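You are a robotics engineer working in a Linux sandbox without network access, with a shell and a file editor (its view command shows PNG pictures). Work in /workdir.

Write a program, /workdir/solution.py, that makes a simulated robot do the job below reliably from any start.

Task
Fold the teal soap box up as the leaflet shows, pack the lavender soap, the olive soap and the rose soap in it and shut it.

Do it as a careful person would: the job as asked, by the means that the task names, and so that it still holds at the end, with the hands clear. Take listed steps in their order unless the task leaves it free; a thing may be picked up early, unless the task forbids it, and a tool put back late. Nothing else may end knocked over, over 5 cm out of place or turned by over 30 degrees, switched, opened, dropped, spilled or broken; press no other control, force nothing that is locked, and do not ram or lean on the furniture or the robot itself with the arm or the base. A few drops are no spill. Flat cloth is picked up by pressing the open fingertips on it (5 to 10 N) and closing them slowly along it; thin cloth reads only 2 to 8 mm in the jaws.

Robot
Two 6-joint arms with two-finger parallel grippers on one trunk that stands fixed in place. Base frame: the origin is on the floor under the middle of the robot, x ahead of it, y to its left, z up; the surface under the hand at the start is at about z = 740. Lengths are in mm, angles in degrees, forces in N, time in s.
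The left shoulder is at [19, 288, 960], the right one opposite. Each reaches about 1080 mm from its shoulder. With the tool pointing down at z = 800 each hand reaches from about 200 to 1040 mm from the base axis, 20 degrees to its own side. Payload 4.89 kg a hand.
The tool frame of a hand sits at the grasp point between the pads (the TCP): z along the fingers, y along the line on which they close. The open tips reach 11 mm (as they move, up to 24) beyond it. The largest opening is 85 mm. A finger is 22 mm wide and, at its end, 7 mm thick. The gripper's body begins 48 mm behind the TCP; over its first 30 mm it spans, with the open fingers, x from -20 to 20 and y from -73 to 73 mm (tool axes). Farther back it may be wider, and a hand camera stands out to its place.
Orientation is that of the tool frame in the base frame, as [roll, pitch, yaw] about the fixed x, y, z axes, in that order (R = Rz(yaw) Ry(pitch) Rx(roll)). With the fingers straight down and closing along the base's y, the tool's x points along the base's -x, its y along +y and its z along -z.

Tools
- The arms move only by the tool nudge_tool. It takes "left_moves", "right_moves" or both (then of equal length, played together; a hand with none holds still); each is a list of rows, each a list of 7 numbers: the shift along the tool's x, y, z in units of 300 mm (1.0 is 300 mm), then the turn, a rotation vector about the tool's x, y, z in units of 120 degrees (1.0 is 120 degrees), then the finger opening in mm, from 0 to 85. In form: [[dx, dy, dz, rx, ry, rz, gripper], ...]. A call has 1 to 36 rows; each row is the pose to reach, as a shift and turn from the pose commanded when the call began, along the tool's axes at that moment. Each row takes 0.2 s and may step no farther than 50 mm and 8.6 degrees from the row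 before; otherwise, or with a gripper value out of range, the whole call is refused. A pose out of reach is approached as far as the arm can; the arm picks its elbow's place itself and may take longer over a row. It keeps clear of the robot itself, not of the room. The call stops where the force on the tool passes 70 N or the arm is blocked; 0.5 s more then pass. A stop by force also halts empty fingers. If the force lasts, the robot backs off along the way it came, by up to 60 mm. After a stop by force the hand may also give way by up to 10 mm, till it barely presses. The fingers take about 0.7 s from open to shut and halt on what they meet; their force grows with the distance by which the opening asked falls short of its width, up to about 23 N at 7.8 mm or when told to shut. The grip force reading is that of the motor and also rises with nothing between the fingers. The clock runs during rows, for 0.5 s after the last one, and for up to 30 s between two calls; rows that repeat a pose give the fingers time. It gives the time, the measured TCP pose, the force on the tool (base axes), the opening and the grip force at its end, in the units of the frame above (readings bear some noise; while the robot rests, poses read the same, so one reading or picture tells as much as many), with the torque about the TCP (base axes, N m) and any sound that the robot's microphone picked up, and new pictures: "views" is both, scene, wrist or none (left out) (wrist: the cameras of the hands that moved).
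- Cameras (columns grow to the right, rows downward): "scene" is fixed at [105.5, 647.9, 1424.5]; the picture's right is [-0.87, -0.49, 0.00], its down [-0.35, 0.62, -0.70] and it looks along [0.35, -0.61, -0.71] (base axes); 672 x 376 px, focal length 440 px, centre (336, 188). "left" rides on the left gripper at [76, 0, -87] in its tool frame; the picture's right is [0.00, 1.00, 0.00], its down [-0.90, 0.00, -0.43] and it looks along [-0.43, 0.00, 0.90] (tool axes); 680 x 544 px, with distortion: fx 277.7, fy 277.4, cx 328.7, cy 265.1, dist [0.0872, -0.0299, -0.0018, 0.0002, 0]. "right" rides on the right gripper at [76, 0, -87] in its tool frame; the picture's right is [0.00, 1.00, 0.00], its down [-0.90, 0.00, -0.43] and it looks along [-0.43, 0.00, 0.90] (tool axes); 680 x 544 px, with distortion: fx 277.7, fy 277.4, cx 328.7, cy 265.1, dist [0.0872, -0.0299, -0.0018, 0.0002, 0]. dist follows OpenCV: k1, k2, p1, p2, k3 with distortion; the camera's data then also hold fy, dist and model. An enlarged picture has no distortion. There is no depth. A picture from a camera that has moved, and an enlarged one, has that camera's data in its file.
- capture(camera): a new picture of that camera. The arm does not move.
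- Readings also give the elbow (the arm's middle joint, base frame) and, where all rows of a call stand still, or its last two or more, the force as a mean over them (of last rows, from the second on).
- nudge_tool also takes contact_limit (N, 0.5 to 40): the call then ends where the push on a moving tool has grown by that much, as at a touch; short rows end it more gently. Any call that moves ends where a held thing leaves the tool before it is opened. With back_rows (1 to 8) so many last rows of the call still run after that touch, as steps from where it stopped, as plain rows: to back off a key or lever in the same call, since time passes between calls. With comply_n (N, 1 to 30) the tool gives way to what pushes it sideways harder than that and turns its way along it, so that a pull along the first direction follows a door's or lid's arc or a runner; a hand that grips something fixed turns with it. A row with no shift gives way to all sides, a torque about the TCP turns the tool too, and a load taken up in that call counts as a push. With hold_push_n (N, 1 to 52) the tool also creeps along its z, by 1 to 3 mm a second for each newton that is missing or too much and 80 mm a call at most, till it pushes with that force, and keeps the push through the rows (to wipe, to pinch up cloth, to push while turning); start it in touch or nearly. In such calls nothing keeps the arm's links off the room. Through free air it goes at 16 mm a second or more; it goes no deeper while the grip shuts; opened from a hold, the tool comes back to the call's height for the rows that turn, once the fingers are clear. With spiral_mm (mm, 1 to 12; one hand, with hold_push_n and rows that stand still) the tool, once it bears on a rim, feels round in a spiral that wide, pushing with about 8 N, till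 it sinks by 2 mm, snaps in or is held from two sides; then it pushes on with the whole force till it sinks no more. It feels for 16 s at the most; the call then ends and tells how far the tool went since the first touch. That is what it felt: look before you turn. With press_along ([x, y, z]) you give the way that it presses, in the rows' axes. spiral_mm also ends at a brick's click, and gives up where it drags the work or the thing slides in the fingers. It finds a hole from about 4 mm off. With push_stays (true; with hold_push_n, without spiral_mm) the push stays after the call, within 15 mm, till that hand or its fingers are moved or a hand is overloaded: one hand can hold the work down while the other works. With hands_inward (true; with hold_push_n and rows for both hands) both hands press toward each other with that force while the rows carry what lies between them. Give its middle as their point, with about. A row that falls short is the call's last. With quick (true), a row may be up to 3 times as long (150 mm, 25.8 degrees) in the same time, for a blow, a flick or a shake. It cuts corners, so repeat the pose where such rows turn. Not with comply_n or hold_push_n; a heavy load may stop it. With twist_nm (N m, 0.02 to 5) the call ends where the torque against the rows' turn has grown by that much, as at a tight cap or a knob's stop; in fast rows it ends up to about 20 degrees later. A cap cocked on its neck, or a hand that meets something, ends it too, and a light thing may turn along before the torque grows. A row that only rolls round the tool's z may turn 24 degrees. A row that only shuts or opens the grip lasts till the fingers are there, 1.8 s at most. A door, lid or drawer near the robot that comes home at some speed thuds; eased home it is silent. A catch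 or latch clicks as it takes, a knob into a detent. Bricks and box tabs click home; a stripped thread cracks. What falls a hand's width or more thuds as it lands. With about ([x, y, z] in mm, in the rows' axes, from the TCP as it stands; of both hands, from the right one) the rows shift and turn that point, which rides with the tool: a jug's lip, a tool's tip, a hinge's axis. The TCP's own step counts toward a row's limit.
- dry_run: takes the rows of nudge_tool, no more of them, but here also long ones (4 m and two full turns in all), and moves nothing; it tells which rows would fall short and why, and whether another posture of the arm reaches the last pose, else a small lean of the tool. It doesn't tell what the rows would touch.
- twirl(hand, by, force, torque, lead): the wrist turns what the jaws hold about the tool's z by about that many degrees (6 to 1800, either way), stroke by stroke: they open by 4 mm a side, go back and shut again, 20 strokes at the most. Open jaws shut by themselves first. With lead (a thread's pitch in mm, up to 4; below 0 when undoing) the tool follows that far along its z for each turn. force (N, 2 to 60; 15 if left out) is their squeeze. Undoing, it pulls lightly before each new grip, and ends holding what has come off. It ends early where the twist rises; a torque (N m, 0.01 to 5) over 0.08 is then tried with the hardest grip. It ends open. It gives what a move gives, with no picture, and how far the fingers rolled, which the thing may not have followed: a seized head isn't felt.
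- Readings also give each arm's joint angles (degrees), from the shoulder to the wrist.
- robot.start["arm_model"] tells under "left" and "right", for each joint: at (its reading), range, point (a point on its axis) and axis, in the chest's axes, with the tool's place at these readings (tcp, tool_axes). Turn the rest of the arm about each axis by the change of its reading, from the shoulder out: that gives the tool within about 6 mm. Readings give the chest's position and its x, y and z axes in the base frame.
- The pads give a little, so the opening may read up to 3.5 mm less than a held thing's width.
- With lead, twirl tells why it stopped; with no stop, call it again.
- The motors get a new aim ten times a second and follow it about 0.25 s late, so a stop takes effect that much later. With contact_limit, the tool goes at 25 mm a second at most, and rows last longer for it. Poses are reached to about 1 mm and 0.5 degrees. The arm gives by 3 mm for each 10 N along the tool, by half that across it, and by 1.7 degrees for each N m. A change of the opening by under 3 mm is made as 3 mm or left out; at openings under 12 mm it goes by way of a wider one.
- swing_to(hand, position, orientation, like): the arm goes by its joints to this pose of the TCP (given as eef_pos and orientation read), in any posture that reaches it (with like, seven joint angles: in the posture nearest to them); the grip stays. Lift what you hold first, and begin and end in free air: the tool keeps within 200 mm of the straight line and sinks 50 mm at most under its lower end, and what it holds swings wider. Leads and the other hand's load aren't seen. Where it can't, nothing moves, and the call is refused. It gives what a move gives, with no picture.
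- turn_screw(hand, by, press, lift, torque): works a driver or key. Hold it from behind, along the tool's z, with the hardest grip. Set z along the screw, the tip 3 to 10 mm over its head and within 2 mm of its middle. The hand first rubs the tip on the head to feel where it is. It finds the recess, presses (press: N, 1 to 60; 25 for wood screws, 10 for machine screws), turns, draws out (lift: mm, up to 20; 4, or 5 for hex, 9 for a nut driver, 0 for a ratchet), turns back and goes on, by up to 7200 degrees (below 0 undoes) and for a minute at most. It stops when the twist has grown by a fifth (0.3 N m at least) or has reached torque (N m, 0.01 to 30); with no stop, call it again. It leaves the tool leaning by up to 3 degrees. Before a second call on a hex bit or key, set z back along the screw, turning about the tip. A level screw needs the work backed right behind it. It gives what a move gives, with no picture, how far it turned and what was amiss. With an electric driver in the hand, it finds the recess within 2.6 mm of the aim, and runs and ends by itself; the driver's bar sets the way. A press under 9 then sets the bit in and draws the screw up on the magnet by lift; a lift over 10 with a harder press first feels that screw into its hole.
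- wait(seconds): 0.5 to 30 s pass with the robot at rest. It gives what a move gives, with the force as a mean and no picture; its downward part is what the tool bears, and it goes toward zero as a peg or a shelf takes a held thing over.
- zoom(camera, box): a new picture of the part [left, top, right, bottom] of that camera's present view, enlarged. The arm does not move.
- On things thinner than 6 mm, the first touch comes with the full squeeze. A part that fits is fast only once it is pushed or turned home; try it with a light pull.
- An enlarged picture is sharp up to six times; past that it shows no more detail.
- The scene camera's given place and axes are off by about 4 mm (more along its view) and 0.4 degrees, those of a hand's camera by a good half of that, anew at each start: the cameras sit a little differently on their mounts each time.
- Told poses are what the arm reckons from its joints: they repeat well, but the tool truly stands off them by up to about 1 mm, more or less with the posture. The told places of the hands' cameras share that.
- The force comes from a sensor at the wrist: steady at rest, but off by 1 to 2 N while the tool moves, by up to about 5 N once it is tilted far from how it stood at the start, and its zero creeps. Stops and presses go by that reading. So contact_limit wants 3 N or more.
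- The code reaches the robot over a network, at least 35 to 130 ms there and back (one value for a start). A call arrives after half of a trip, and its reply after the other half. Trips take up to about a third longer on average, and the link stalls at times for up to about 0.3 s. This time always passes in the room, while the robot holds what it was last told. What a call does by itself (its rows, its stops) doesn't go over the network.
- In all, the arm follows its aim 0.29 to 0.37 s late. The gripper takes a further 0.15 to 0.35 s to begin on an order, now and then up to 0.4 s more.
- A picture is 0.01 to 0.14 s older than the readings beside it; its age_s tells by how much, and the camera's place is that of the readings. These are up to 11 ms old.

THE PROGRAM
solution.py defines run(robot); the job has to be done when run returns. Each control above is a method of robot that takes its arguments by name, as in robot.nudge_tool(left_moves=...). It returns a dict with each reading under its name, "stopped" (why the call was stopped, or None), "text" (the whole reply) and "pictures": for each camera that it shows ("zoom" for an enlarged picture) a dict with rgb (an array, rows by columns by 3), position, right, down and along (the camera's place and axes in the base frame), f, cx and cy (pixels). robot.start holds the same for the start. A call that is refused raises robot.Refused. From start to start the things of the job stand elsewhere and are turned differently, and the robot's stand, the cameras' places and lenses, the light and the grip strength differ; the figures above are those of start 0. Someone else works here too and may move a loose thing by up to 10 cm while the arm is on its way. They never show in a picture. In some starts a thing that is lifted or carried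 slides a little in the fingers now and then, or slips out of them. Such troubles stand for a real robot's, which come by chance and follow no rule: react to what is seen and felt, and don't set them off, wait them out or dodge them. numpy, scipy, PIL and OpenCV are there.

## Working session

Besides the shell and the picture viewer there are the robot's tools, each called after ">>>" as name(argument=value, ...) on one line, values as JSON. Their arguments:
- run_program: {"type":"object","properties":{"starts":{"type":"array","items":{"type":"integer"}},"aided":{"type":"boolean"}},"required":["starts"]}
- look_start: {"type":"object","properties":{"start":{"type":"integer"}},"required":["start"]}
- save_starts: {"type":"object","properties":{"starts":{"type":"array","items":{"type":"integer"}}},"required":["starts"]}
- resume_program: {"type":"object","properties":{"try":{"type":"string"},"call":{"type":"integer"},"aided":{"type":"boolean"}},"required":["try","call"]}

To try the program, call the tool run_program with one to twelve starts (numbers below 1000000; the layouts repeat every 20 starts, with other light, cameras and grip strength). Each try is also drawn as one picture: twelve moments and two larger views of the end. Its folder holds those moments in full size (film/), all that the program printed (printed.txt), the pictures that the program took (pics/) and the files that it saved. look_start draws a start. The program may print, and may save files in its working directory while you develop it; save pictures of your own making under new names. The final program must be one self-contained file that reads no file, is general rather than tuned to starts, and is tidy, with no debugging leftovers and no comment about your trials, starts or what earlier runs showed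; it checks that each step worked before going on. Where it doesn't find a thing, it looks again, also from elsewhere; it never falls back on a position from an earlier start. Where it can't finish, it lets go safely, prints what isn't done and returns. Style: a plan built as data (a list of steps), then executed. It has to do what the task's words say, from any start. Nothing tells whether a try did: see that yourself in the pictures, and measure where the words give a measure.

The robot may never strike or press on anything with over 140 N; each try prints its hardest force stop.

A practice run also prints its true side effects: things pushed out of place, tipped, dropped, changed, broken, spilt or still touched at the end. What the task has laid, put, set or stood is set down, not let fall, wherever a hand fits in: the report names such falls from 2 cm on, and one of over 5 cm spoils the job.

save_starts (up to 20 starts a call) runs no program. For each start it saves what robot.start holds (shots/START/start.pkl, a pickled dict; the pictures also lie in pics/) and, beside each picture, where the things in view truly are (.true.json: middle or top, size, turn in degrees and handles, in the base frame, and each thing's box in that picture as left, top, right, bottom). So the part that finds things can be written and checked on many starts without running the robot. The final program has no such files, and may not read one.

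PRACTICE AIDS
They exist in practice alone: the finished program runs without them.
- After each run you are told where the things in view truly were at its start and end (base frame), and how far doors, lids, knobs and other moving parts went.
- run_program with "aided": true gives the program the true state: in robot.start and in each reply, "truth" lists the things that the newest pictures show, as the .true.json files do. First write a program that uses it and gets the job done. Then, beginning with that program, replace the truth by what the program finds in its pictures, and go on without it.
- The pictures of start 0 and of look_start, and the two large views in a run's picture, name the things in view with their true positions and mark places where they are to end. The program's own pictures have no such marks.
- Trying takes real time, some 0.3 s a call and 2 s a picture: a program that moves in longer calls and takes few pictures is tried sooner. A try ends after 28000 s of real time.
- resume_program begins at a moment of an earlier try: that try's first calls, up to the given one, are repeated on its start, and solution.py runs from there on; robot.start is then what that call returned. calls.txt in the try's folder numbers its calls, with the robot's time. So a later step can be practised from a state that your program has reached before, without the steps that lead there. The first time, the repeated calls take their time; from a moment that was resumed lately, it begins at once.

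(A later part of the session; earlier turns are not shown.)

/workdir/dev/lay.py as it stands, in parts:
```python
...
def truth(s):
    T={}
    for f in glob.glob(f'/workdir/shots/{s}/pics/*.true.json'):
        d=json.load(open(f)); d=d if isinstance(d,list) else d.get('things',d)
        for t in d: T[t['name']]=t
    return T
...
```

```bash
cd /workdir; cat dev/ops.py dev/ops2.py
```

```text
HW={'left':1,'right':-1}
OTHER={'left':'right','right':'left'}
def nat(h,lx=0,ly=0): return ori(-90*HW[h],lx,ly)
def sync(g,cams=('left',)):
    T=g.truth(cams); b=T.get('teal soap box')
    if not b: return T
    ax=[t['axis'] for n,t in T.items() if n[14:] in('back wall','lid','lid flap')]+[-np.array(t['axis']) for n,t in T.items() if n[14:] in('front wall','inner wall','wall top')]
    yaw=np.degrees(np.arctan2(ax[0][1],ax[0][0])) if ax else b['yaw']
    g.frame(b['centre'][0],b['centre'][1],yaw); return T
def hold(g,h,x,y,n=28,lx=0,lean=25):
    R=nat(h,lx,HW[h]*lean)
    g.go(**{h:[((x,y,70),R,0),((x,y,7),)]}); g.press(h,n); g.show('hold')
def lift(g,h,z=90):
    t=g.tip(h); g.go(**{h:[((t[0],t[1],z),)]},hold=1)
    if np.linalg.norm(g.meas(h)[0]-g.cmd[h][0])>1.3: g.cmd[h]=(g.meas(h)[0],g.cmd[h][1])
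def park(g,h):
    lift(g,h,110); g.go(**{h:[((0,HW[h]*200,170),nat(h,0,HW[h]*15))]})
def prise(g,h,hinge,out,L,R,amax=50,N=12,probe=()):
    hinge=np.array([*hinge,0.]); out=np.array([*out,0.]); up=np.array([0,0,1.])
    P=lambda r,z: hinge+out*r+up*z
    g.go(**{h:[(P(L+14,70),R,0),(P(L+14,3),)]})
    g.go(**{h:[(P(L+14,-5),)]},contact_limit=4,step=1); z=g.tip(h)[2]
    r=L+4
    g.go(**{h:[(P(L+9,z),),(P(r,z-0.7),)]},step=1.5,hold=2)
    for k in range(6):
        f=g.F(h)@out
        if f>N-1.5: break
        r-=min(2.5,max(0.6,(N-f)/2.6)); g.go(**{h:[(P(r,z-0.7),)]},step=1.5,hold=2)
    g.show('edge')
    e=(g.tip(h)-hinge)@out; d=e-r
    arc=[(P(e+L*(np.cos(t)-1)-d*np.cos(t),z+(L-d)*np.sin(t)),) for t in np.radians(np.arange(2.5,amax+1,2.5))]
    a=0
    for b in probe:
        g.go(**{h:arc[a:b]},hold=2); g.show('arc'); g.truth([h],('fw','wt','iw')); a=b
    g.go(**{h:arc[a:]},hold=2); g.show('arc')
    t=g.tip(h)
    g.go(**{h:[(t+out*15,),(P(L+22,15),),(P(L+22,1),)]},step=8)
def pushpt(a,L=45,r=33):
    t=np.radians(a)
    if a<=90: return (12.5+L*np.cos(t)+1.4*np.sin(t),max(1,1.4+L*np.sin(t)-18))
    n=np.array([np.sin(t),-np.cos(t)])
    prof=np.array([(-6,0),(-11,6),(-12.5,9)])
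    c=prof[np.argmin(prof@n)]
    return tuple(np.array([0,1.4])+r*np.array([np.cos(t),np.sin(t)])+1.4*n-c)
def side(g,h,s,y):
    prise(g,h,(s*101.5,y),(s,0),45,nat(h))
    W=lambda a:((s*(101.5+pushpt(a)[0]),y,pushpt(a)[1]),)
    g.go(**{h:[W(a) for a in np.linspace(15,134,18)]},step=8)
    g.r=g.robot.wait(seconds=8); g.show('over')
    g.go(**{h:[W(a) for a in np.linspace(134,55,8)]},step=12)
    lift(g,h)
def ear(g,h,s,e,gap=22):
    """inner finger's pad face X, finger centre Y, opening"""
    def W(xi,dy,op,z=12): return ((s*(101.5+xi+op/2),e*(68.2+dy),z),None,op)
    g.go(**{h:[(W(30,36,0,75)[0],nat(h,0,HW[h]*8),0),W(30,36,0)]})
    g.go(**{h:[W(10,36,0),W(-8,32,20),W(-20,22,40),W(-28,10,55),W(-30,-5,55),W(-28,-18,55),W(-24,-28,50)]},step=6); g.show('swept')
    g.go(**{h:[W(-24+(24+2-gap)*k/4,-28,50+(gap-50)*k/4) for k in range(1,5)]},hold=3)
    g.r=g.robot.wait(seconds=8); g.show('pinch')
    g.go(**{h:[W(-24,-26,34),W(-30,-15,42),W(-32,0,48),W(-32,15,50),W(-30,30,50),W(-30,30,50,75)]},step=8)

def front(g,h):
    prise(g,h,(0,-71.5),(0,-1),95.5,ori(0,0,0),amax=40); g.truth(['left','right'])
def e2(a): return np.array([np.cos(np.radians(a)),np.sin(np.radians(a))])
def prise2(g,h,hinge,out,L,R,amax=50,N=12,wait=0,only=None):
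    hinge=np.array([*hinge,0.]); out=np.array([*out,0.]); up=np.array([0,0,1.])
    P=lambda r,z: hinge+out*r+up*z
    g.go(**{h:[(P(L+14,70),R,0),(P(L+14,3),)]})
    g.go(**{h:[(P(L+14,-5),)]},contact_limit=4,step=1); z=g.tip(h)[2]
    r=L+4
    g.go(**{h:[(P(L+9,z),),(P(r,z-0.7),)]},step=1.5,hold=2)
    for k in range(6):
        f=g.F(h)@out
        if f>N-1.5: break
        r-=min(2.5,max(0.6,(N-f)/2.6)); g.go(**{h:[(P(r,z-0.7),)]},step=1.5,hold=2)
    g.show('edge')
    e=(g.tip(h)-hinge)@out; d=e-r
    A=lambda t,d:(P(e+L*(np.cos(t)-1)-d*np.cos(t),z+(L-d)*np.sin(t)),)
    g.go(**{h:[A(t,d) for t in np.radians(np.arange(2.5,amax+1,2.5))]},hold=2); g.show('arc')
    if only: g.truth([h],only)
    if wait: g.r=g.robot.wait(seconds=wait)
    g.go(**{h:[A(np.radians(a),dd) for a,dd in zip(np.linspace(amax,10,8),np.linspace(d,-8,8))]+[(P(L+22,8),)]},step=8)
    if only: g.truth([h],only)

def front2(g,h,only):
    R=nat(h,0,-30); c=np.array([0,9.5,5.5])
    W=lambda y,z:(np.array([0,y,z])-c,)
    A=lambda a,r=61:(-71.5-r*e2(a)[0],1.4+r*e2(a)[1])
    lift(g,h,60)
    g.go(**{h:[(W(-185,50)[0],R,0),W(-180,12)]})
    for pts in ([(-160,12),(-145,16),A(24,62)],[A(a) for a in(32,40,48,56,64)],[A(a,60) for a in(72,80,88,96,105)]):
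        g.go(**{h:[W(*p) for p in pts]},step=5,hold=2); g.show('p2'); g.truth([h],only)
    g.r=g.robot.wait(seconds=8)
    g.go(**{h:[W(*A(a,60)) for a in (90,75,60,45)]+[W(-140,50)]},step=10); g.truth([h],only)
PROF=np.array([(0,0),(6,0),(11,6),(12.5,9)])
def qpt(a,b,c,d):
    psi=a+b+c; U=lambda t:np.array([-1,1])*e2(t)
    n=U(psi-90); k=PROF[np.argmin(PROF@n)]
    return np.array([-71.5,1.4])+45.1*U(a)+6.6*U(a+b)+d*U(psi)+1.4*n-k
def front3(g,h,only):
    R=ori(0,0,0)
    def W(q,op): return ((0,q[0]-op/2,q[1]),R,op)
    q=qpt(35,28,2,28)
    g.go(**{h:[W((q[0]-10,120),48),W((q[0]-10,q[1]),48)]})
    g.go(**{h:[W(qpt(a,30+(a-45)/45*8,8,29),48) for a in np.linspace(45,90,7)]},step=5,hold=2); g.show('A'); g.truth([h],only)
    g.go(**{h:[W(qpt(90,b,10,28),48) for b in np.linspace(45,90,6)]},step=4,hold=2); g.show('B'); g.truth([h],only)
    for cs in ((20,30,40),(50,60,70),(80,90)):
        P=[]
        for c in cs:
            q=qpt(90,90,c,28+c/90*8); P.append(W(q,q[0]+73+8*max(0,(50-c)/30)))
        g.go(**{h:P},step=2,hold=3); g.show('C%d'%c); log(g.r[h+'_gripper_width'],g.r[h+'_grip_force']); g.truth([h],only)
    g.go(**{h:[((0,-68.2,9),R,0)]},hold=5); g.show('sq'); log(g.r[h+'_gripper_width'],g.r[h+'_grip_force']); g.truth([h],only)
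    g.go(**{h:[((0,-68.2,9),R,30)]},hold=5); g.truth([h],only)
```

```bash
cd /workdir; cat dev/ops3.py dev/ops4.py dev/e2.py dev/e3.py dev/cam.py dev/lay.py dev/mk.sh dev/last.sh
```

```text
def flat_fold(g,h,hinge,out,L,R,amax,only,wait=8):
    prise2(g,h,hinge,out,L,R,amax=60,N=12,wait=3)
    H=np.array([*hinge,0.]); O=np.array([*out,0.])
    def W(a):
        u,z=pushpt(a,L,L-11); return (H+O*u+[0,0,z],)
    g.go(**{h:[(H+O*(L+22)+[0,0,1],)]+[W(a) for a in np.linspace(20,amax,20)]},step=8,hold=2); g.show('over'); g.truth([h],only)
    if wait: g.r=g.robot.wait(seconds=wait)
    g.go(**{h:[W(a) for a in np.linspace(amax,65 if wait else 30,8)]},step=12)
    lift(g,h); g.truth([h],only)
def about(p,c,a):
    c=np.array([0,*c]); return c+rot('x',a)@(np.array(p,float)-c)
def lid_lift(g,h,only,fl=95):
    R=ori(0,0,90-fl); p=about((0,249.7+12,1.4),(249.7,1.4),fl)
    g.go(**{h:[(p+[0,0,70],R,24),(p,)]}); g.go(**{h:[(p,R,0)]},hold=4); log(g.r[h+'_gripper_width'])
    g.go(**{h:[(about(p,(71.5,1.4),a),rot('x',a)@R) for a in np.linspace(4,48,12)]},hold=2); g.show('lifted'); g.truth([h],only)
    g.r=g.robot.wait(seconds=6)
    g.go(**{h:[(about(p,(71.5,1.4),a),rot('x',a)@R) for a in np.linspace(48,26,5)]},hold=1)
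    g.go(**{h:[(g.tip(h,True),None,24)]},hold=3)
    g.go(**{h:[(g.tip(h,True)-g.R(h)[:,2]*60,)]}); g.truth([h],only)
def lidpt(D,E,d,lean,h='left'):
    psi=D+E; P=np.array([71.5,1.4])+45.2*e2(D)+d*e2(psi); n=e2(psi-90); P=P+1.4*n
    R=nat(h,0,lean); t=-e2(90-lean); x=e2(-lean)
    cs=[s*7*x-4*t for s in(1,-1)]; c=min(cs,key=lambda c:c@n)-4*n
    return (np.array([0,*(P-c)]),R,0)
def back_up(g,h,only):
    g.go(**{h:[((0,310,170),nat(h,0,40),0),((0,300,45),)]})
    g.go(**{h:[((0,250,45),),lidpt(30,0,110,40),lidpt(40,0,110,40),lidpt(50,2,110,40)]},step=10,hold=2); g.show('50'); g.truth([h],only)
    g.go(**{h:[lidpt(D,6,110,40-(D-50)*.4) for D in np.linspace(55,92,8)]},step=10,hold=2); g.show('92'); g.truth([h],only)
    g.r=g.robot.wait(seconds=8)
    g.go(**{h:[lidpt(D,0,110,40-(D-50)*.4) for D in np.linspace(92,45,8)]+[((0,290,130),),((0,290,260),)]},step=15); g.truth([h],only)
def soap(g,h,t,X):
    p=g.B.T@(np.array(t['centre'])-g.o); s=(t['yaw']-np.degrees(np.arctan2(g.B[1,0],g.B[0,0])))%180-90
    dz=reach(60)-reach(68)
    g.go(**{h:[((p[0],p[1],90),ori(s),85),((p[0],p[1],10),)]})
    g.go(**{h:[((p[0],p[1],4-dz),None,60)]},hold=5); log('grip',g.r[h+'_gripper_width'])
    g.go(**{h:[((p[0],p[1],62),),((X,0,62),ori(0)),((X,0,12),)]},step=25,turn=7)
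    g.go(**{h:[((X,0,0),)]},contact_limit=4,step=2); g.show('set')
    t=g.tip(h,True)
    g.go(**{h:[(t+[0,0,reach(60)-reach(78)],None,78)]},hold=3); g.go(**{h:[((X,0,90),)]})
def wing_raise(g,h,only,D0=0,s=-1):
    p=np.array([s*97,198,16.]); R=nat(h,0,32); c=(71.5,1.4)
    W=lambda a,dr=0,op=None:(about(p+[0,dr,0],c,a),rot('x',a)@R,op)
    a=W(D0,0,20)
    g.go(**{h:[(a[0]+[0,30,100],a[1],20),(a[0]-a[1][:,2]*50,),a]}); g.go(**{h:[W(D0,0,0)]},hold=4); log(g.r[h+'_gripper_width'])
    g.go(**{h:[W(a,1) for a in np.linspace(D0+4,58,12)]},hold=2); g.show('58'); g.truth([h],only)
    g.r=g.robot.wait(seconds=6)
    g.go(**{h:[W(a,.5) for a in np.linspace(54,28,6)]},hold=1)
    g.go(**{h:[W(28,0,20)]},hold=3)
    g.go(**{h:[(g.tip(h,True)-g.R(h)[:,2]*70,)]}); g.truth([h],only)
def back_home(g,h,only):
    g.go(**{h:[((0,310,170),nat(h,0,40),0),((0,300,40),nat(h,0,45))]})
    P=lambda D,E,d=112: lidpt(D,E,d,np.interp(D+E,[45,90,180],[45,25,15]))
    g.go(**{h:[((0,255,40),)]+[P(D,3) for D in np.linspace(30,90,9)]+[P(90,8)]},step=10,hold=2); g.show('up'); g.truth([h],only)
    g.r=g.robot.wait(seconds=8)
    g.go(**{h:[P(D,0) for D in np.linspace(85,35,6)]},step=15); g.truth([h],only)
def flapedge(D,al,f):
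    return np.array([71.5,1.4])+45.2*e2(D)+133*e2(180-al)+36.3*e2(180-al+f)
def shut(g,h,only):
    P=lambda D,E,d=50: lidpt(D,E,d,np.interp(D+E,[45,90,180],[45,35,30]))
    Q=lambda al,D=84: P(D,180-al-D)
    g.go(right=[((0,-62,100),nat('right',0,-40),0),((0,-61,57),)]); g.press('right',20); g.show('top')
    g.go(**{h:[((0,270,110),nat(h,0,45),0)]+[P(D,3,105) for D in np.linspace(38,90,7)]+[P(90,10,105),P(90,15,80),P(90,25),P(90,35),P(88,47)]},step=10,hold=2); g.show('E45'); g.truth(['right'],only)
    lift(g,'right',75); g.go(right=[((0,-125,85),)])
    g.go(**{h:[Q(38,86),Q(33,85),Q(28)]},step=5,hold=2); g.show('28'); g.truth(['right'],only)
    def G(al,f,D=84):
        e=flapedge(D,al,f); return ((0,e[0]-12.4,max(49.5,e[1]-13)),nat('right'),0)
    g.go(right=[G(28,25)]+[G(28,f) for f in np.linspace(35,98,8)],step=10,hold=2); g.show('f'); g.truth(['right'],only)
    for als in ((25,22,19),(16,13)):
        g.go(right=[G(max(al,17),98) for al in als],left=[Q(al) for al in als],step=2,hold=2); g.show('%d'%als[-1]); g.truth(['right'],only)
    g.go(**{h:[Q(9,85)]},step=1,hold=2); g.show('9'); g.truth(['right'],only)
    g.go(right=[((0,-100,60),),((0,-130,120),nat('right',0,-15))],step=10,hold=2); g.truth(['right'],only)
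    for al,D in((4,88),(0,90),(-4,90)):
        g.go(**{h:[Q(al,D)]},step=1,hold=2); g.show('%d'%al); g.truth(['right'],only)
    t=g.tip(h); g.go(**{h:[(t+[0,0,10],)]},step=3,hold=2); g.truth(['right'],only)
    g.go(**{h:[(t+[0,0,120],)]},step=10,hold=2); g.truth(['right'],only)
    for k in range(2): g.r=g.robot.wait(seconds=30); g.truth(['right'],only)
def lidpt(D,E,d,lean,h='left'):
    psi=D+E; n=e2(psi-90); ax=e2(90-lean); x=e2(-lean)
    up=1.4+4+7*abs(x@n)-4*(ax@n)
    P=np.array([71.5,1.4])+45.2*e2(D)+d*e2(psi)+up*n
    return (np.array([0,*P]),nat(h,0,lean),0)
def run(robot):
    g=Rig(robot); g.frame(445.3,-35,-0.45)
    park(g,'left')
    hold(g,'right',-20,-30)
    side(g,'left',1,10)
    lift(g,'right',30); hold(g,'right',20,-30)
    side(g,'left',-1,10)
    sync(g,['left','right'])
    ear(g,'left',-1,1); g.truth(['left'])
    lift(g,'right',30); hold(g,'right',-20,-30)
    ear(g,'left',1,1)
    park(g,'right'); sync(g,['left'])
    hold(g,'left',-20,30)
    ear(g,'right',1,-1)
    lift(g,'left',30); hold(g,'left',20,30)
    ear(g,'right',-1,-1)
    park(g,'right'); sync(g,['left'])
    lift(g,'left',30); hold(g,'left',0,40)
    sync(g,['left','right'])
    front(g,'right')
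def run(robot):
    g=Rig(robot); g.frame(453,-35.5,-2); g.g={'left':0,'right':78}
    shut(g,'left',('rlw','llw','lf','lid','bw'))
import numpy as np, cv2
def project(p,P):
    P=np.asarray(P,float); d=P-p['position']
    z=d@p['along']; x=(d@p['right'])/z; y=(d@p['down'])/z
    if 'dist' in p and p['dist'] is not None:
        k1,k2,p1,p2,k3=p['dist']; r2=x*x+y*y; f=1+k1*r2+k2*r2*r2+k3*r2**3
        x,y=x*f+2*p1*x*y+p2*(r2+2*x*x), y*f+p1*(r2+2*y*y)+2*p2*x*y
    return np.stack([p['cx']+p['f']*x,p['cy']+p.get('fy',p['f'])*y],-1)
def ortho(p,c,yaw,xr,yr,s,z):
    xs=np.arange(xr[0],xr[1],1/s); ys=np.arange(yr[0],yr[1],1/s)
    Y,X=np.meshgrid(ys,xs)   # rows: x ; cols: y
    a=np.radians(yaw)
    P=np.stack([c[0]+np.cos(a)*X-np.sin(a)*Y,c[1]+np.sin(a)*X+np.cos(a)*Y,np.full_like(X,z)],-1)
    uv=project(p,P).astype(np.float32)
    return cv2.remap(p['rgb'],uv[...,0],uv[...,1],cv2.INTER_LINEAR)
import json,glob,numpy as np
def truth(s):
    T={}
    for f in glob.glob(f'/workdir/shots/{s}/pics/*.true.json'):
        d=json.load(open(f)); d=d if isinstance(d,list) else d.get('things',d)
        for t in d: T[t['name']]=t
    return T
def boxpose(T):
    b=T['teal soap box']
    ax=[np.array(t['axis']) for n,t in T.items() if n[14:] in('back wall','lid','lid flap')]+[-np.array(t['axis']) for n,t in T.items() if n[14:] in('front wall','inner wall','wall top')]
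    return b['centre'][0],b['centre'][1],np.degrees(np.arctan2(ax[0][1],ax[0][0]))
HALF=[(0,-167),(39,-167),(39,-170),(73,-170),(73,-167),(95.7,-167),(95.7,-123),(98.7,-123),(98.7,-116.6),(101.5,-116.6),(101.5,-70),(104,-70),(104,-127),(144.5,-127),(146.5,-68.5),(146.5,68.5),(144.5,100),(134.5,120),(104,120),(104,70),(101.5,70),(101.5,116.7),(97,116.7),(97,122.7),(133.6,163),(133.6,228.3),(97,242.7),(97,249.7),(91.6,249.7),(80.3,286),(0,286)]
OUT=np.array(HALF+[(-x,y) for x,y in HALF[::-1]])
def place(P,x,y,a):
    a=np.radians(a); return np.asarray(P)@np.array([[np.cos(a),np.sin(a)],[-np.sin(a),np.cos(a)]])+[x,y]
def rect(t,d=0):
    w,h=t['size'][0]/2+d,t['size'][1]/2+d
    return place([(-w,-h),(w,-h),(w,h),(-w,h)],*t['centre'][:2],t['yaw'])
if __name__=='__main__':
    import cv2
    S=.25; W,H=300,200; im=np.full((H*5,W*4,3),255,np.uint8)
    for s in range(20):
        T=truth(s); ox,oy=(s%4)*W,(s//4)*H
        px=lambda P:np.int32(np.stack([ox+(700-P[:,1])*S,oy+(1000-P[:,0])*S],1))
        cv2.rectangle(im,(ox,oy),(ox+W,oy+H),(0,0,0),1)
        cv2.polylines(im,[px(np.array([[245,-500],[245,700]]))],False,(0,0,200),1)
        cv2.polylines(im,[px(np.array([[200,0],[1000,0]]))],False,(200,200,200),1)
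        b=boxpose(T); cv2.fillPoly(im,[px(place(OUT,*b))],(140,140,0))
        for n,t in T.items():
            if n.endswith('soap'): cv2.fillPoly(im,[px(rect(t))],(180,60,200))
            elif not n.startswith('teal'): cv2.polylines(im,[px(rect(t))],True,(0,0,0),1)
        cv2.putText(im,'%d: %d %d %d'%(s,*b),(ox+3,oy+14),0,.45,(0,0,0))
        L=T.get('box leaflet'); print(s,np.round(b),L and (L['centre'][:2],L['yaw'],L['size']),[n for n in T if not n.startswith('teal') and not n.endswith('soap') and n!='box leaflet'],sum(n.endswith('soap') for n in T))
    cv2.imwrite('/tmp/a.png',im)
#!/bin/bash
cd /workdir; cat "$@" > solution.py; python3 -m py_compile solution.py
#!/bin/bash
d=$(ls -d /workdir/runs/* | tail -1); [ -n "$1" ] && d=$(ls -d /workdir/runs/$1* | tail -1)
echo $d; grep -v 'changed by as much' $d/log.txt | sed "s/  */ /g; s/'//g; s/\[ /[/g" | cut -c1-200; tail -3 $d/printed.txt | cut -c1-200
```

```bash
cd /workdir; python3 dev/lay.py; cat shots/10/pics/000_scene.true.json | head -c 3500; ls runs/026_start10 runs/026_start10/pics | head -30
```

```text
0 [487.  75.  23.] ([796.0, 81.0], -85.0, [420.0, 193.0, 265.0]) [] 3
1 [602. 139.  -2.] ([906.0, 167.0], -87.0, [420.0, 193.0, 265.0]) [] 3
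2 [582. 191. -32.] None [] 3
3 [534.  33.  22.] None [] 3
4 [401.  91.  24.] ([779.0, 130.0], -110.0, [420.0, 193.0, 265.0]) [] 3
5 [533.  91.   6.] ([860.0, 64.0], -104.0, [420.0, 193.0, 265.0]) [] 3
6 [522.  85. -18.] ([828.0, 243.0], -103.0, [420.0, 193.0, 265.0]) [] 3
7 [501.  14. -14.] None [] 3
8 [512. 172.  28.] ([901.0, 92.0], -108.0, [420.0, 193.0, 265.0]) [] 3
9 [447.  84. -19.] ([904.0, 2.0], -90.0, [420.0, 193.0, 265.0]) [] 3
10 [445. -35.  -1.] ([745.0, 173.0], -97.0, [420.0, 193.0, 265.0]) [] 3
11 [444. 170.   0.] ([767.0, 224.0], -74.0, [420.0, 193.0, 265.0]) [] 3
12 [521. 120.   9.] None [] 3
13 [361. 157. -19.] ([724.0, 51.0], -88.0, [420.0, 193.0, 265.0]) [] 3
14 [576.  82.  -3.] None [] 3
15 [475. 259.  14.] ([785.0, 103.0], -107.0, [420.0, 193.0, 265.0]) [] 3
16 [512.  34.  -4.] ([832.0, 44.0], -85.0, [420.0, 193.0, 265.0]) [] 3
17 [518. 233.  31.] None [] 3
18 [414.  82.  -7.] ([743.0, 143.0], -100.0, [420.0, 193.0, 265.0]) [] 3
19 [449. 138.  19.] ([789.0, 78.0], -95.0, [420.0, 193.0, 265.0]) [] 3
{"time_s": 0.0, "things": [{"name": "teal soap box", "centre": [445.0, -35.0, 741.0], "size": [203.0, 143.0, 3.0], "yaw": 0.0, "tilt": 0, "foot_top_z": [740.0, 743.0], "box": [326, 162, 449, 243]}, {"name": "lavender soap", "centre": [360.0, -290.0, 749.0], "size": [68.0, 44.0, 19.0], "yaw": 50.0, "tilt": 0, "foot_top_z": [740.0, 759.0], "box": [465, 141, 500, 161]}, {"name": "teal soap box inside", "top": [445.0, -33.0, 743.0], "size": [176.0, 106.0], "yaw": 0.0}, {"name": "olive soap", "centre": [611.0, -320.0, 749.0], "size": [68.0, 44.0, 19.0], "yaw": 108.0, "tilt": 0, "foot_top_z": [740.0, 759.0], "box": [383, 97, 407, 119]}, {"name": "rose soap", "centre": [611.0, -222.0, 749.0], "size": [68.0, 44.0, 19.0], "yaw": -158.0, "tilt": 0, "foot_top_z": [740.0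, 759.0], "box": [357, 117, 388, 135]}, {"name": "teal soap box right back ear", "centre": [570.0, 58.0, 741.0], "handles": [[566.0, 77.0, 741.0]], "moves": "turns", "axis": [1.0, -0.01, 0.0], "pivot": [571.0, 33.0, 741.0], "now": 0.0, "shut_open": [90.0, 0.0], "box": [299, 187, 326, 210]}, {"name": "box leaflet", "centre": [745.0, 173.0, 873.0], "size": [420.0, 193.0, 265.0], "yaw": -97.0, "tilt": 0, "foot_top_z": [740.0, 1005.0], "box": [51, 33, 316, 276]}, {"name": "teal soap box right lid wing", "centre": [561.0, 151.0, 741.0], "handles": [[573.0, 161.0, 741.0]], "moves": "turns", "axis": [-0.01, -1.0, 0.0], "pivot": [544.0, 148.0, 741.0], "now": 0.0, "shut_open": [90.0, 0.0], "box": [261, 210, 312, 247]}, {"name": "teal soap box right side", "centre": [570.0, -36.0, 741.0], "moves": "turns", "axis": [-0.01, -1.0, 0.0], "pivot": [547.0, -35.0, 741.0], "now": 0.0, "shut_open": [90.0, 0.0], "box": [310, 155, 366, 196]}, {"name": "teal soap box back wall", "centre": [446.0, 60.0, 741.0], "moves": "turns", "axis": [1.0, -0.01, 0.0], "pivot": [446.0, 37.0, 741.0], "now": -0.0, "shut_open": [90.0, 0.0], "box": [312, 197, 411, 257]}, {"name": "teal soap box lid", "centre": [447.0, 149.0, 741.0], "moves": "turns", "axis": [1.0, -0.01, 0.0], "pivot": [446.0, 82.0, 741.0], "now": -0.0, "shut_open": [90.0, 0.0], "box": [267, 210, 396, 304]}, {"name": "teal soap box lid flap", "centre": [448.0, 233.0, 741.0], "handles": [[448.0, 244.0, 741.0]], "moves": "turns", "axis": [1.0, -0.01, 0.0], "pivot": [448.0, 215.0, 741.0], "now": 0.0, "shut_open": [90.0, 0.0], "box": [260, 251, 350, 313]}, {"name": "teal soap box right front ear", "centre": [569.0, -132.0, 741.0], "handles": [[564.0, -155.0, 741.0]], "moves": "turns", "axis": [-1.0, 0.01, 0.0], "pivot": [570.0, -104.0, 741.0], "now":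 -0.0, "shut_open": [90.0, 0.0], "box": [351, 145, 380, 162]}, {"name": "teal soap box front wall", "centre": [445.0, -129.0, 741.0], "moves": "turns", "axis": [-1.0, 0.01, 0.0], "pivot": [445.0, -106.0, 741.0], "now": -0.0, "shut_open": [90.0, 0.0], "box": [368, 152, 460, 201]}, {"name": "teal soap box left back ear", "centre": [322.0, 60.0, 741.0], "handles": [[332.0, 79.0, 741.0]], "moves": "turns", "axis": [1.0, -0.01, 0.0], "pivot": [321.0, 35.0, 741.0], "now": 0.0, "shut_open": [90.0, 0.0], "box": [399, 242, 433, 267]}, {"name": "teal soap box left lid wing", "centre": [333.0, 152.0, 741.0], "handles": [[321.0, 163.0, 741.0]], "moves": "turns", "axis": [0.01, 1.0, 0.0], "pivot": [350.0, 150.0, 741.0], "now": 0.0, "shut_open": [90.0, 0.0], "box": [355, 257, 400, 307]}]}runs/026_start10:
calls.txt
film
film.png
log.txt
pics
printed.txt
solution.py

runs/026_start10/pics:
266_right.json
266_right.png
271_right.json
271_right.png
275_right.json
275_right.png
277_right.json
277_right.png
279_right.json
279_right.png
282_right.json
282_right.png
284_right.json
284_right.png
286_right.json
286_right.png
288_right.json
288_right.png
290_right.json
290_right.png
```

View /tmp/a.png

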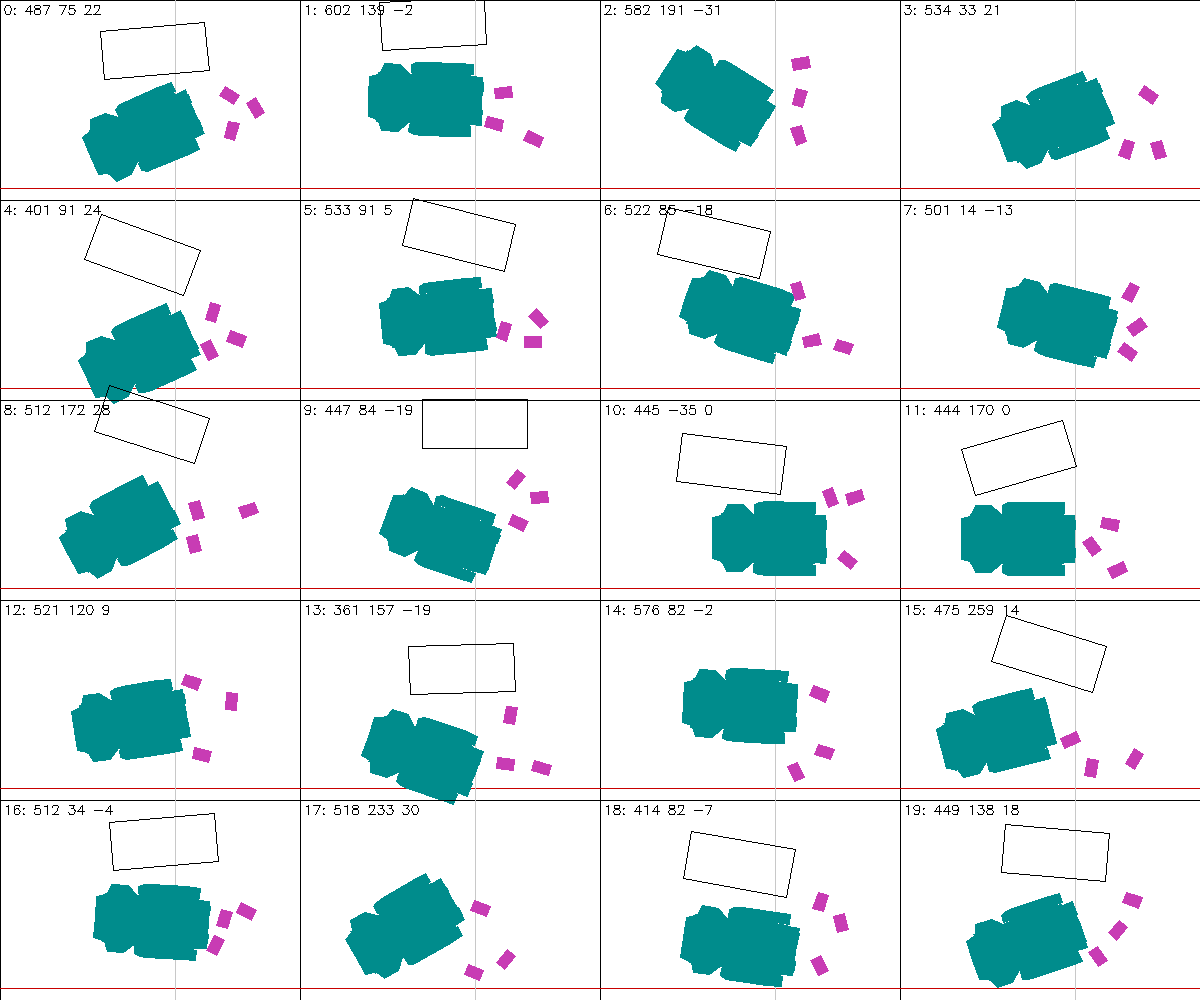

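```bash
cd /workdir; cat > /tmp/m.py <<'E'
import cv2,numpy as np,sys
rows=[]
for s in (2,6,13,17):
    ims=[cv2.imread(f'shots/{s}/pics/000_{c}.png') for c in('scene','left','right')]
    ims=[cv2.resize(i,(int(i.shape[1]*300/i.shape[0]),300)) for i in ims]
    rows.append(np.hstack(ims))
cv2.imwrite('/tmp/a.png',np.vstack(rows))
E
python3 /tmp/m.py; python3 - <<'E'
import pickle
d=pickle.load(open('/workdir/shots/2/start.pkl','rb'))
print(d.keys()); print({k:(v if k!='rgb' else v.shape) for k,v in d['pictures']['left'].items()}); print(d['arm_model'])
print(d['text'][:1500])
E
```

```text
dict_keys(['stopped', 'text', 'clock', 'left_eef_pos', 'left_orientation', 'left_contact_force', 'left_moment', 'left_gripper_width', 'left_grip_force', 'left_joint angles', 'left_elbow', 'right_eef_pos', 'right_orientation', 'right_contact_force', 'right_moment', 'right_gripper_width', 'right_grip_force', 'right_joint angles', 'right_elbow', 'chest position', 'chest axes', 'pictures', 'arm_model'])
{'position': array([ 447.6,  201.1, 1132.9]), 'right': array([2.4e-03, 1.0e+00, 1.0e-04]), 'down': array([ 0.9022, -0.0022,  0.4314]), 'along': array([ 4.314e-01, -9.000e-04, -9.022e-01]), 'f': 277.7, 'cx': 328.7, 'cy': 265.1, 'fy': 277.4, 'dist': array([ 0.0872, -0.0299, -0.0018,  0.0002,  0.    ]), 'model': 'radial', 'age_s': 0.106, 'rgb': (544, 680, 3)}
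{'left': {'at': [10.14, 2.03, 0.0, 102.41, 104.44, 90.0, 10.17], 'range': [[-170.0, 170.0], [-95.0, 112.0], [0.0, 0.0], [2.0, 164.0], [-66.0, 273.0], [-170.0, 170.0], [-175.0, 175.0]], 'point': [[60.0, 420.0, 0.0], [35.7, 284.2, 0.0], [35.7, 284.2, 0.0], [73.6, 410.5, 424.7], [447.3, 343.6, 327.0], [424.9, 218.6, 327.0], [523.4, 201.0, 227.0]], 'axis': [[0.0, 0.0, -1.0], [0.1761, 0.9844, 0.0], [0.0, 0.0, 0.0], [0.1761, 0.9844, 0.0], [-0.1761, -0.9844, 0.0], [0.9844, -0.1761, 0.0001], [-0.0001, 0.0, 1.0]], 'slides': [False, False, False, False, False, False, False], 'tcp': [523.4, 201.0, 84.9], 'tool_axes': [[-1.0, -0.0004, -0.0001], [-0.0004, 1.0, 0.0], [0.0001, 0.0, -1.0]]}, 'right': {'at': [14.64, 6.06, 0.0, 95.02, 101.02, 90.01, 14.7], 'range': [[-170.0, 170.0], [-95.0, 112.0], [0.0, 0.0], [2.0, 164.0], [-66.0, 273.0], [-170.0, 170.0], [-175.0, 175.0]], 'point': [[60.0, -420.0, 0.0], [25.1, -286.5, 0.0], [25.1, -286.5, 0.0], [101.6, -401.9, 422.6], [473.8, -304.6, 347.3], [441.7, -181.8, 347.3], [538.4, -156.5, 247.2]], 'axis': [[0.0, 0.0, 1.0], [-0.2528, 0.9675, 0.0], [0.0, 0.0, 0.0], [-0.2528, 0.9675, 0.0], [0.2528, -0.9675, 0.0], [-0.9675, -0.2528, 0.0011], [-0.001, -0.0004, -1.0]], 'slides': [False, False, False, False, False, False, False], 'tcp': [538.2, -156.6, 105.1], 'tool_axes': [[-1.0, 0.0009, 0.001], [0.0009, 1.0, -0.0004], [-0.001, -0.0004, -1.0]]}}
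clock: 0.0
left_eef_pos: [523.5, 201.0, 1044.8]
left_orientation: [-180.0, 0.0, 180.0]
left_contact_force: [0.0, 0.0, 0.0]
left_moment: [0.0, 0.0, 0.0]
left_gripper_width: 85.1
left_grip_force: 0.1
left_joint angles: [10.1, 2.0, 0.0, 102.4, 104.4, 90.0, 10.2]
left_elbow: [73.8, 410.1, 1384.9]
right_eef_pos: [538.1, -156.6, 1065.2]
right_orientation: [180.0, -0.1, 179.9]
right_contact_force: [0.0, 0.0, 0.0]
right_moment: [0.0, 0.0, 0.0]
right_gripper_width: 85.1
right_grip_force: 0.1
right_joint angles: [14.6, 6.1, 0.0, 95.0, 101.0, 90.0, 14.7]
right_elbow: [102.0, -402.1, 1382.9]
chest position: [0.1, -0.0, 960.0]
chest axes: [[1.0, 0.0, 0.0], [0.0, 1.0, 0.0], [0.0, 0.0, 1.0]]
```

View /tmp/a.png

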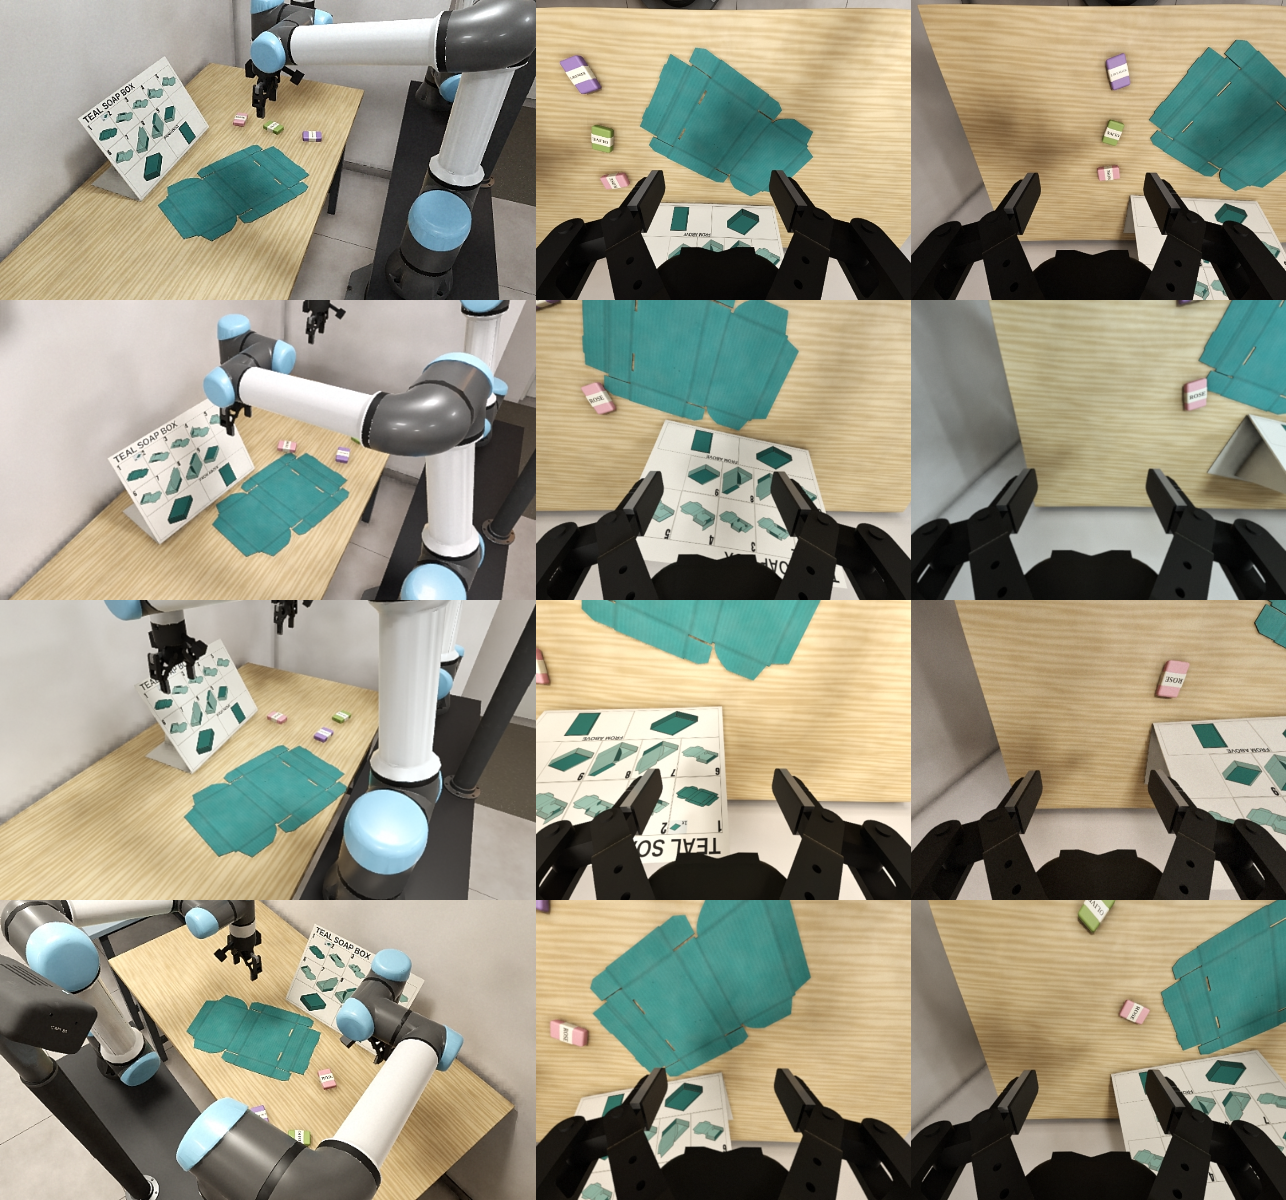

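```bash
cd /workdir; python3 - <<'E'
import sys,pickle; sys.path.insert(0,'dev')
from lay import *
for s in range(20):
    T=truth(s); d=pickle.load(open(f'shots/{s}/start.pkl','rb')); b=T['teal soap box']
    p=d['pictures']['left']; q=d['pictures']['right']
    print(s,b['foot_top_z'],b['size'],T['rose soap']['size'],d['chest position'],round(p['f']),round(q['f']),p['rgb'].shape[:2],p.get('model'),np.round(p['dist'],3),[round(d[h+'_eef_pos'][i]) for h in('left','right') for i in range(3)])
E
dev/last.sh 026; cat runs/026_start10/printed.txt | tail -20 | cut -c1-300; tail -3 runs/026_start10/calls.txt | cut -c1-200; nproc
```

```text
0 [740.0, 743.0] [203.0, 143.0, 3.0] [68.0, 44.0, 19.0] [0.2, -0.1, 960.0] 278 278 (544, 680) radial [ 0.087 -0.03  -0.002  0.     0.   ] [546, 128, 1015, 595, -386, 1051]
1 [740.0, 743.0] [203.0, 143.0, 3.0] [68.0, 44.0, 19.0] [0.1, 0.1, 960.1] 278 278 (544, 680) radial [ 0.087 -0.03  -0.002  0.     0.   ] [683, 307, 999, 562, -243, 1078]
2 [740.0, 743.0] [203.0, 143.0, 3.0] [68.0, 44.0, 19.0] [0.1, -0.0, 960.0] 278 278 (544, 680) radial [ 0.087 -0.03  -0.002  0.     0.   ] [524, 201, 1045, 538, -157, 1065]
3 [740.0, 743.0] [203.0, 143.0, 3.0] [68.0, 44.0, 19.0] [-0.0, -0.1, 960.0] 278 278 (544, 680) radial [ 0.087 -0.03  -0.002  0.     0.   ] [556, 75, 1058, 550, -398, 981]
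4 [740.0, 743.0] [203.0, 143.0, 3.0] [68.0, 44.0, 19.0] [0.0, -0.0, 960.0] 278 278 (544, 680) radial [ 0.087 -0.03  -0.002  0.     0.   ] [536, 164, 999, 570, -374, 1052]
5 [740.0, 743.0] [203.0, 143.0, 3.0] [68.0, 44.0, 19.0] [0.3, -0.1, 960.0] 278 278 (544, 680) radial [ 0.087 -0.03  -0.002  0.     0.   ] [626, 151, 1045, 576, -385, 1045]
6 [740.0, 743.0] [203.0, 143.0, 3.0] [68.0, 44.0, 19.0] [0.2, -0.1, 960.0] 278 278 (544, 680) radial [ 0.087 -0.03  -0.002  0.     0.   ] [646, 201, 1070, 656, -349, 1076]
7 [740.0, 743.0] [203.0, 143.0, 3.0] [68.0, 44.0, 19.0] [0.1, 0.2, 959.9] 278 278 (544, 680) radial [ 0.087 -0.03  -0.002  0.     0.   ] [556, 70, 1067, 537, -333, 999]
8 [740.0, 743.0] [203.0, 143.0, 3.0] [68.0, 44.0, 19.0] [0.1, 0.1, 960.1] 278 278 (544, 680) radial [ 0.087 -0.03  -0.002  0.     0.   ] [624, 238, 997, 670, -322, 981]
9 [740.0, 743.0] [203.0, 143.0, 3.0] [68.0, 44.0, 19.0] [0.1, -0.0, 960.0] 278 278 (544, 680) radial [ 0.087 -0.03  -0.002  0.     0.   ] [632, 146, 1010, 529, -368, 1075]
10 [740.0, 743.0] [203.0, 143.0, 3.0] [68.0, 44.0, 19.0] [0.0, -0.0, 960.3] 278 278 (544, 680) radial [ 0.087 -0.03  -0.002  0.     0.   ] [556, 70, 1021, 535, -483, 1018]
11 [740.0, 743.0] [203.0, 143.0, 3.0] [68.0, 44.0, 19.0] [0.0, 0.2, 960.2] 278 278 (544, 680) radial [ 0.087 -0.03  -0.002  0.     0.   ] [620, 261, 1008, 538, -158, 1038]
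12 [740.0, 743.0] [203.0, 143.0, 3.0] [68.0, 44.0, 19.0] [-0.1, 0.1, 960.0] 278 278 (544, 680) radial [ 0.087 -0.03  -0.002  0.     0.   ] [508, 237, 1026, 572, -269, 1023]
13 [740.0, 743.0] [203.0, 143.0, 3.0] [68.0, 44.0, 19.0] [0.0, 0.0, 960.1] 278 278 (544, 680) radial [ 0.087 -0.03  -0.002  0.     0.   ] [618, 246, 1044, 598, -310, 1028]
14 [740.0, 743.0] [203.0, 143.0, 3.0] [68.0, 44.0, 19.0] [-0.0, -0.0, 960.1] 278 278 (544, 680) radial [ 0.087 -0.03  -0.002  0.     0.   ] [568, 172, 1001, 560, -280, 1013]
15 [740.0, 743.0] [203.0, 143.0, 3.0] [68.0, 44.0, 19.0] [-0.0, -0.0, 960.0] 278 278 (544, 680) radial [ 0.087 -0.03  -0.002  0.     0.   ] [594, 431, 979, 556, -64, 1022]
16 [740.0, 743.0] [203.0, 143.0, 3.0] [68.0, 44.0, 19.0] [-0.0, 0.1, 960.1] 278 278 (544, 680) radial [ 0.087 -0.03  -0.002  0.     0.   ] [617, 141, 1037, 554, -348, 1050]
17 [740.0, 743.0] [203.0, 143.0, 3.0] [68.0, 44.0, 19.0] [-0.0, -0.1, 959.8] 278 278 (544, 680) radial [ 0.087 -0.03  -0.002  0.     0.   ] [503, 331, 1014, 545, -133, 1070]
18 [740.0, 743.0] [203.0, 143.0, 3.0] [68.0, 44.0, 19.0] [-0.1, -0.1, 960.1] 278 278 (544, 680) radial [ 0.087 -0.03  -0.002  0.     0.   ] [669, 151, 998, 590, -399, 991]
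19 [740.0, 743.0] [203.0, 143.0, 3.0] [68.0, 44.0, 19.0] [-0.1, -0.1, 960.1] 278 278 (544, 680) radial [ 0.087 -0.03  -0.002  0.     0.   ] [524, 199, 1010, 598, -264, 991]
/workdir/runs/026_start10
top t589 l tip[-0.2 205.5 78.5] F[1.2 0.1 -0.4] r tip[-0.2 -61.3 54.4] F[-4.1 -0.3 18.1]
E45 t600 l tip[-0.4 40.4 85.1] F[2.3 2.5 2.3] r tip[-0.1 -61.4 54.3] F[-4.2 -0.3 20.9]
 {lid: 42.4, lf: 45.8, bw: 90.6, llw: 89.9, rlw: 91.3} ([453.0, -36.0, 741.0], -2.0, 0)
28 t605 l tip[0.5 33.3 73. ] F[0.4 1.2 1.9] r tip[0.2 -124.5 85.6] F[-1.3 0.4 -0.8]
 {lid: 55.9, bw: 90.6, lf: 45.8, llw: 89.9, rlw: 91.3} ([453.0, -36.0, 741.0], -2.0, 0)
f t609 l tip[-0. 33.6 72.5] F[1.3 3.7 1.4] r tip[0.2 -66.3 61.4] F[-0.7 -3.6 -0.1]
 {lf: 102.5, lid: 56.7, bw: 90.1, llw: 89.9, rlw: 91.3} ([453.0, -36.0, 741.0], -2.0, 0)
19 t612 l tip[-0.1 30.7 68.8] F[-1.1 5.4 8.7] r tip[-0.2 -69.3 48.5] F[-0.7 -2.2 -0.6]
 {lf: 103.8, lid: 62.2, bw: 90.6, llw: 89.9, rlw: 91.3} ([453.0, -36.0, 741.0], -2.0, 0)
13 t614 l tip[0. 29.3 65.4] F[-0.6 5.5 10.7] r tip[-0.3 -69.7 48.4] F[-1.2 -3.1 -0.8]
 {lf: 106.2, lid: 68.0, bw: 90.6, llw: 89.9, rlw: 91.3} ([453.0, -36.0, 741.0], -2.0, 0)
9 t616 l tip[0. 29. 64.7] F[-3.5 8.7 16.3] r tip[-0.2 -70.1 48.2] F[-1. -5. -0.6]
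 {lf: 105.7, lid: 69.0, bw: 90.6, llw: 89.9, rlw: 91.3} ([454.0, -37.0, 741.0], -2.0, 0)
 {lid: 75.3, bw: 90.6, lf: 97.2, llw: 89.9, rlw: 91.3} ([454.0, -37.0, 741.0], -2.0, 0)
4 t622 l tip[0.1 24.4 57. ] F[0.7 2.5 4.5] r tip[0.6 -129.2 120.2] F[-0.6 0.4 -1.1]
 {lid: 83.3, bw: 90.6, lf: 95.2, llw: 89.9, rlw: 91.3} ([454.0, -39.0, 741.0], -2.0, 0)
0 t624 l tip[-0. 22.3 54.2] F[0.6 2.7 4.5] r tip[0.6 -129.2 120.2] F[-0.6 0.4 -1.1]
 {lid: 87.8, bw: 90.6, lf: 92.2, llw: 89.9, rlw: 91.3} ([454.0, -39.0, 741.0], -2.0, 0)
-4 t626 l tip[-0. 21.7 51.5] F[0.2 1.4 6.8] r tip[0.6 -129.2 120.2] F[-0.7 0.4 -1.2]
 {lid: 91.8, bw: 90.5, lf: 88.6, llw: 89.9, rlw: 91.3} ([454.0, -39.0, 741.0], -2.0, 0)
 {lid: 92.3, bw: 90.0, lf: 87.9, llw: 89.9, rlw: 91.3} ([454.0, -39.0, 741.0], -2.0, 0)
 {lf: 87.9, lid: 92.3, bw: 90.0, llw: 89.9, rlw: 91.3} ([454.0, -39.0, 741.0], -2.0, 0)
 {lf: 87.9, lid: 92.3, bw: 90.0, llw: 89.9, rlw: 91.3} ([454.0, -39.0, 741.0], -2.0, 0)
 {lf: 87.9, lid: 92.3, bw: 90.0, llw: 89.9, rlw: 91.3} ([454.0, -39.0, 741.0], -2.0, 0)
249 663.4 s capture
250 694.0 s wait
251 694.1 s capture
2
```

```bash
cd /workdir; ls runs/018_start10/pics | tail -8; ls runs/023_start10/pics | grep png | tr '\n' ' '; python3 - <<'E'
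import cv2,numpy as np,glob
a=cv2.imread('shots/17/pics/000_left.png')[60:300,60:380]
b=cv2.imread(sorted(glob.glob('runs/026_start10/pics/*.png'))[0])
c=cv2.imread(sorted(glob.glob('runs/026_start10/pics/*.png'))[-1])
a=cv2.resize(a,(1360,1020),interpolation=cv2.INTER_CUBIC)[300:800]
cv2.imwrite('/tmp/a.png',np.vstack([a,np.hstack([b,c])]))
E
```

```text
141_right.json
141_right.png
143_right.json
143_right.png
148_left.json
148_left.png
149_right.json
149_right.png
151_right.png 173_left.png 178_left.png 194_left.png 199_left.png 201_left.png 213_left.png 216_left.png 221_left.png 225_left.png 230_left.png 235_left.png 238_left.png 241_right.png 242_scene.png 263_right.png 
```

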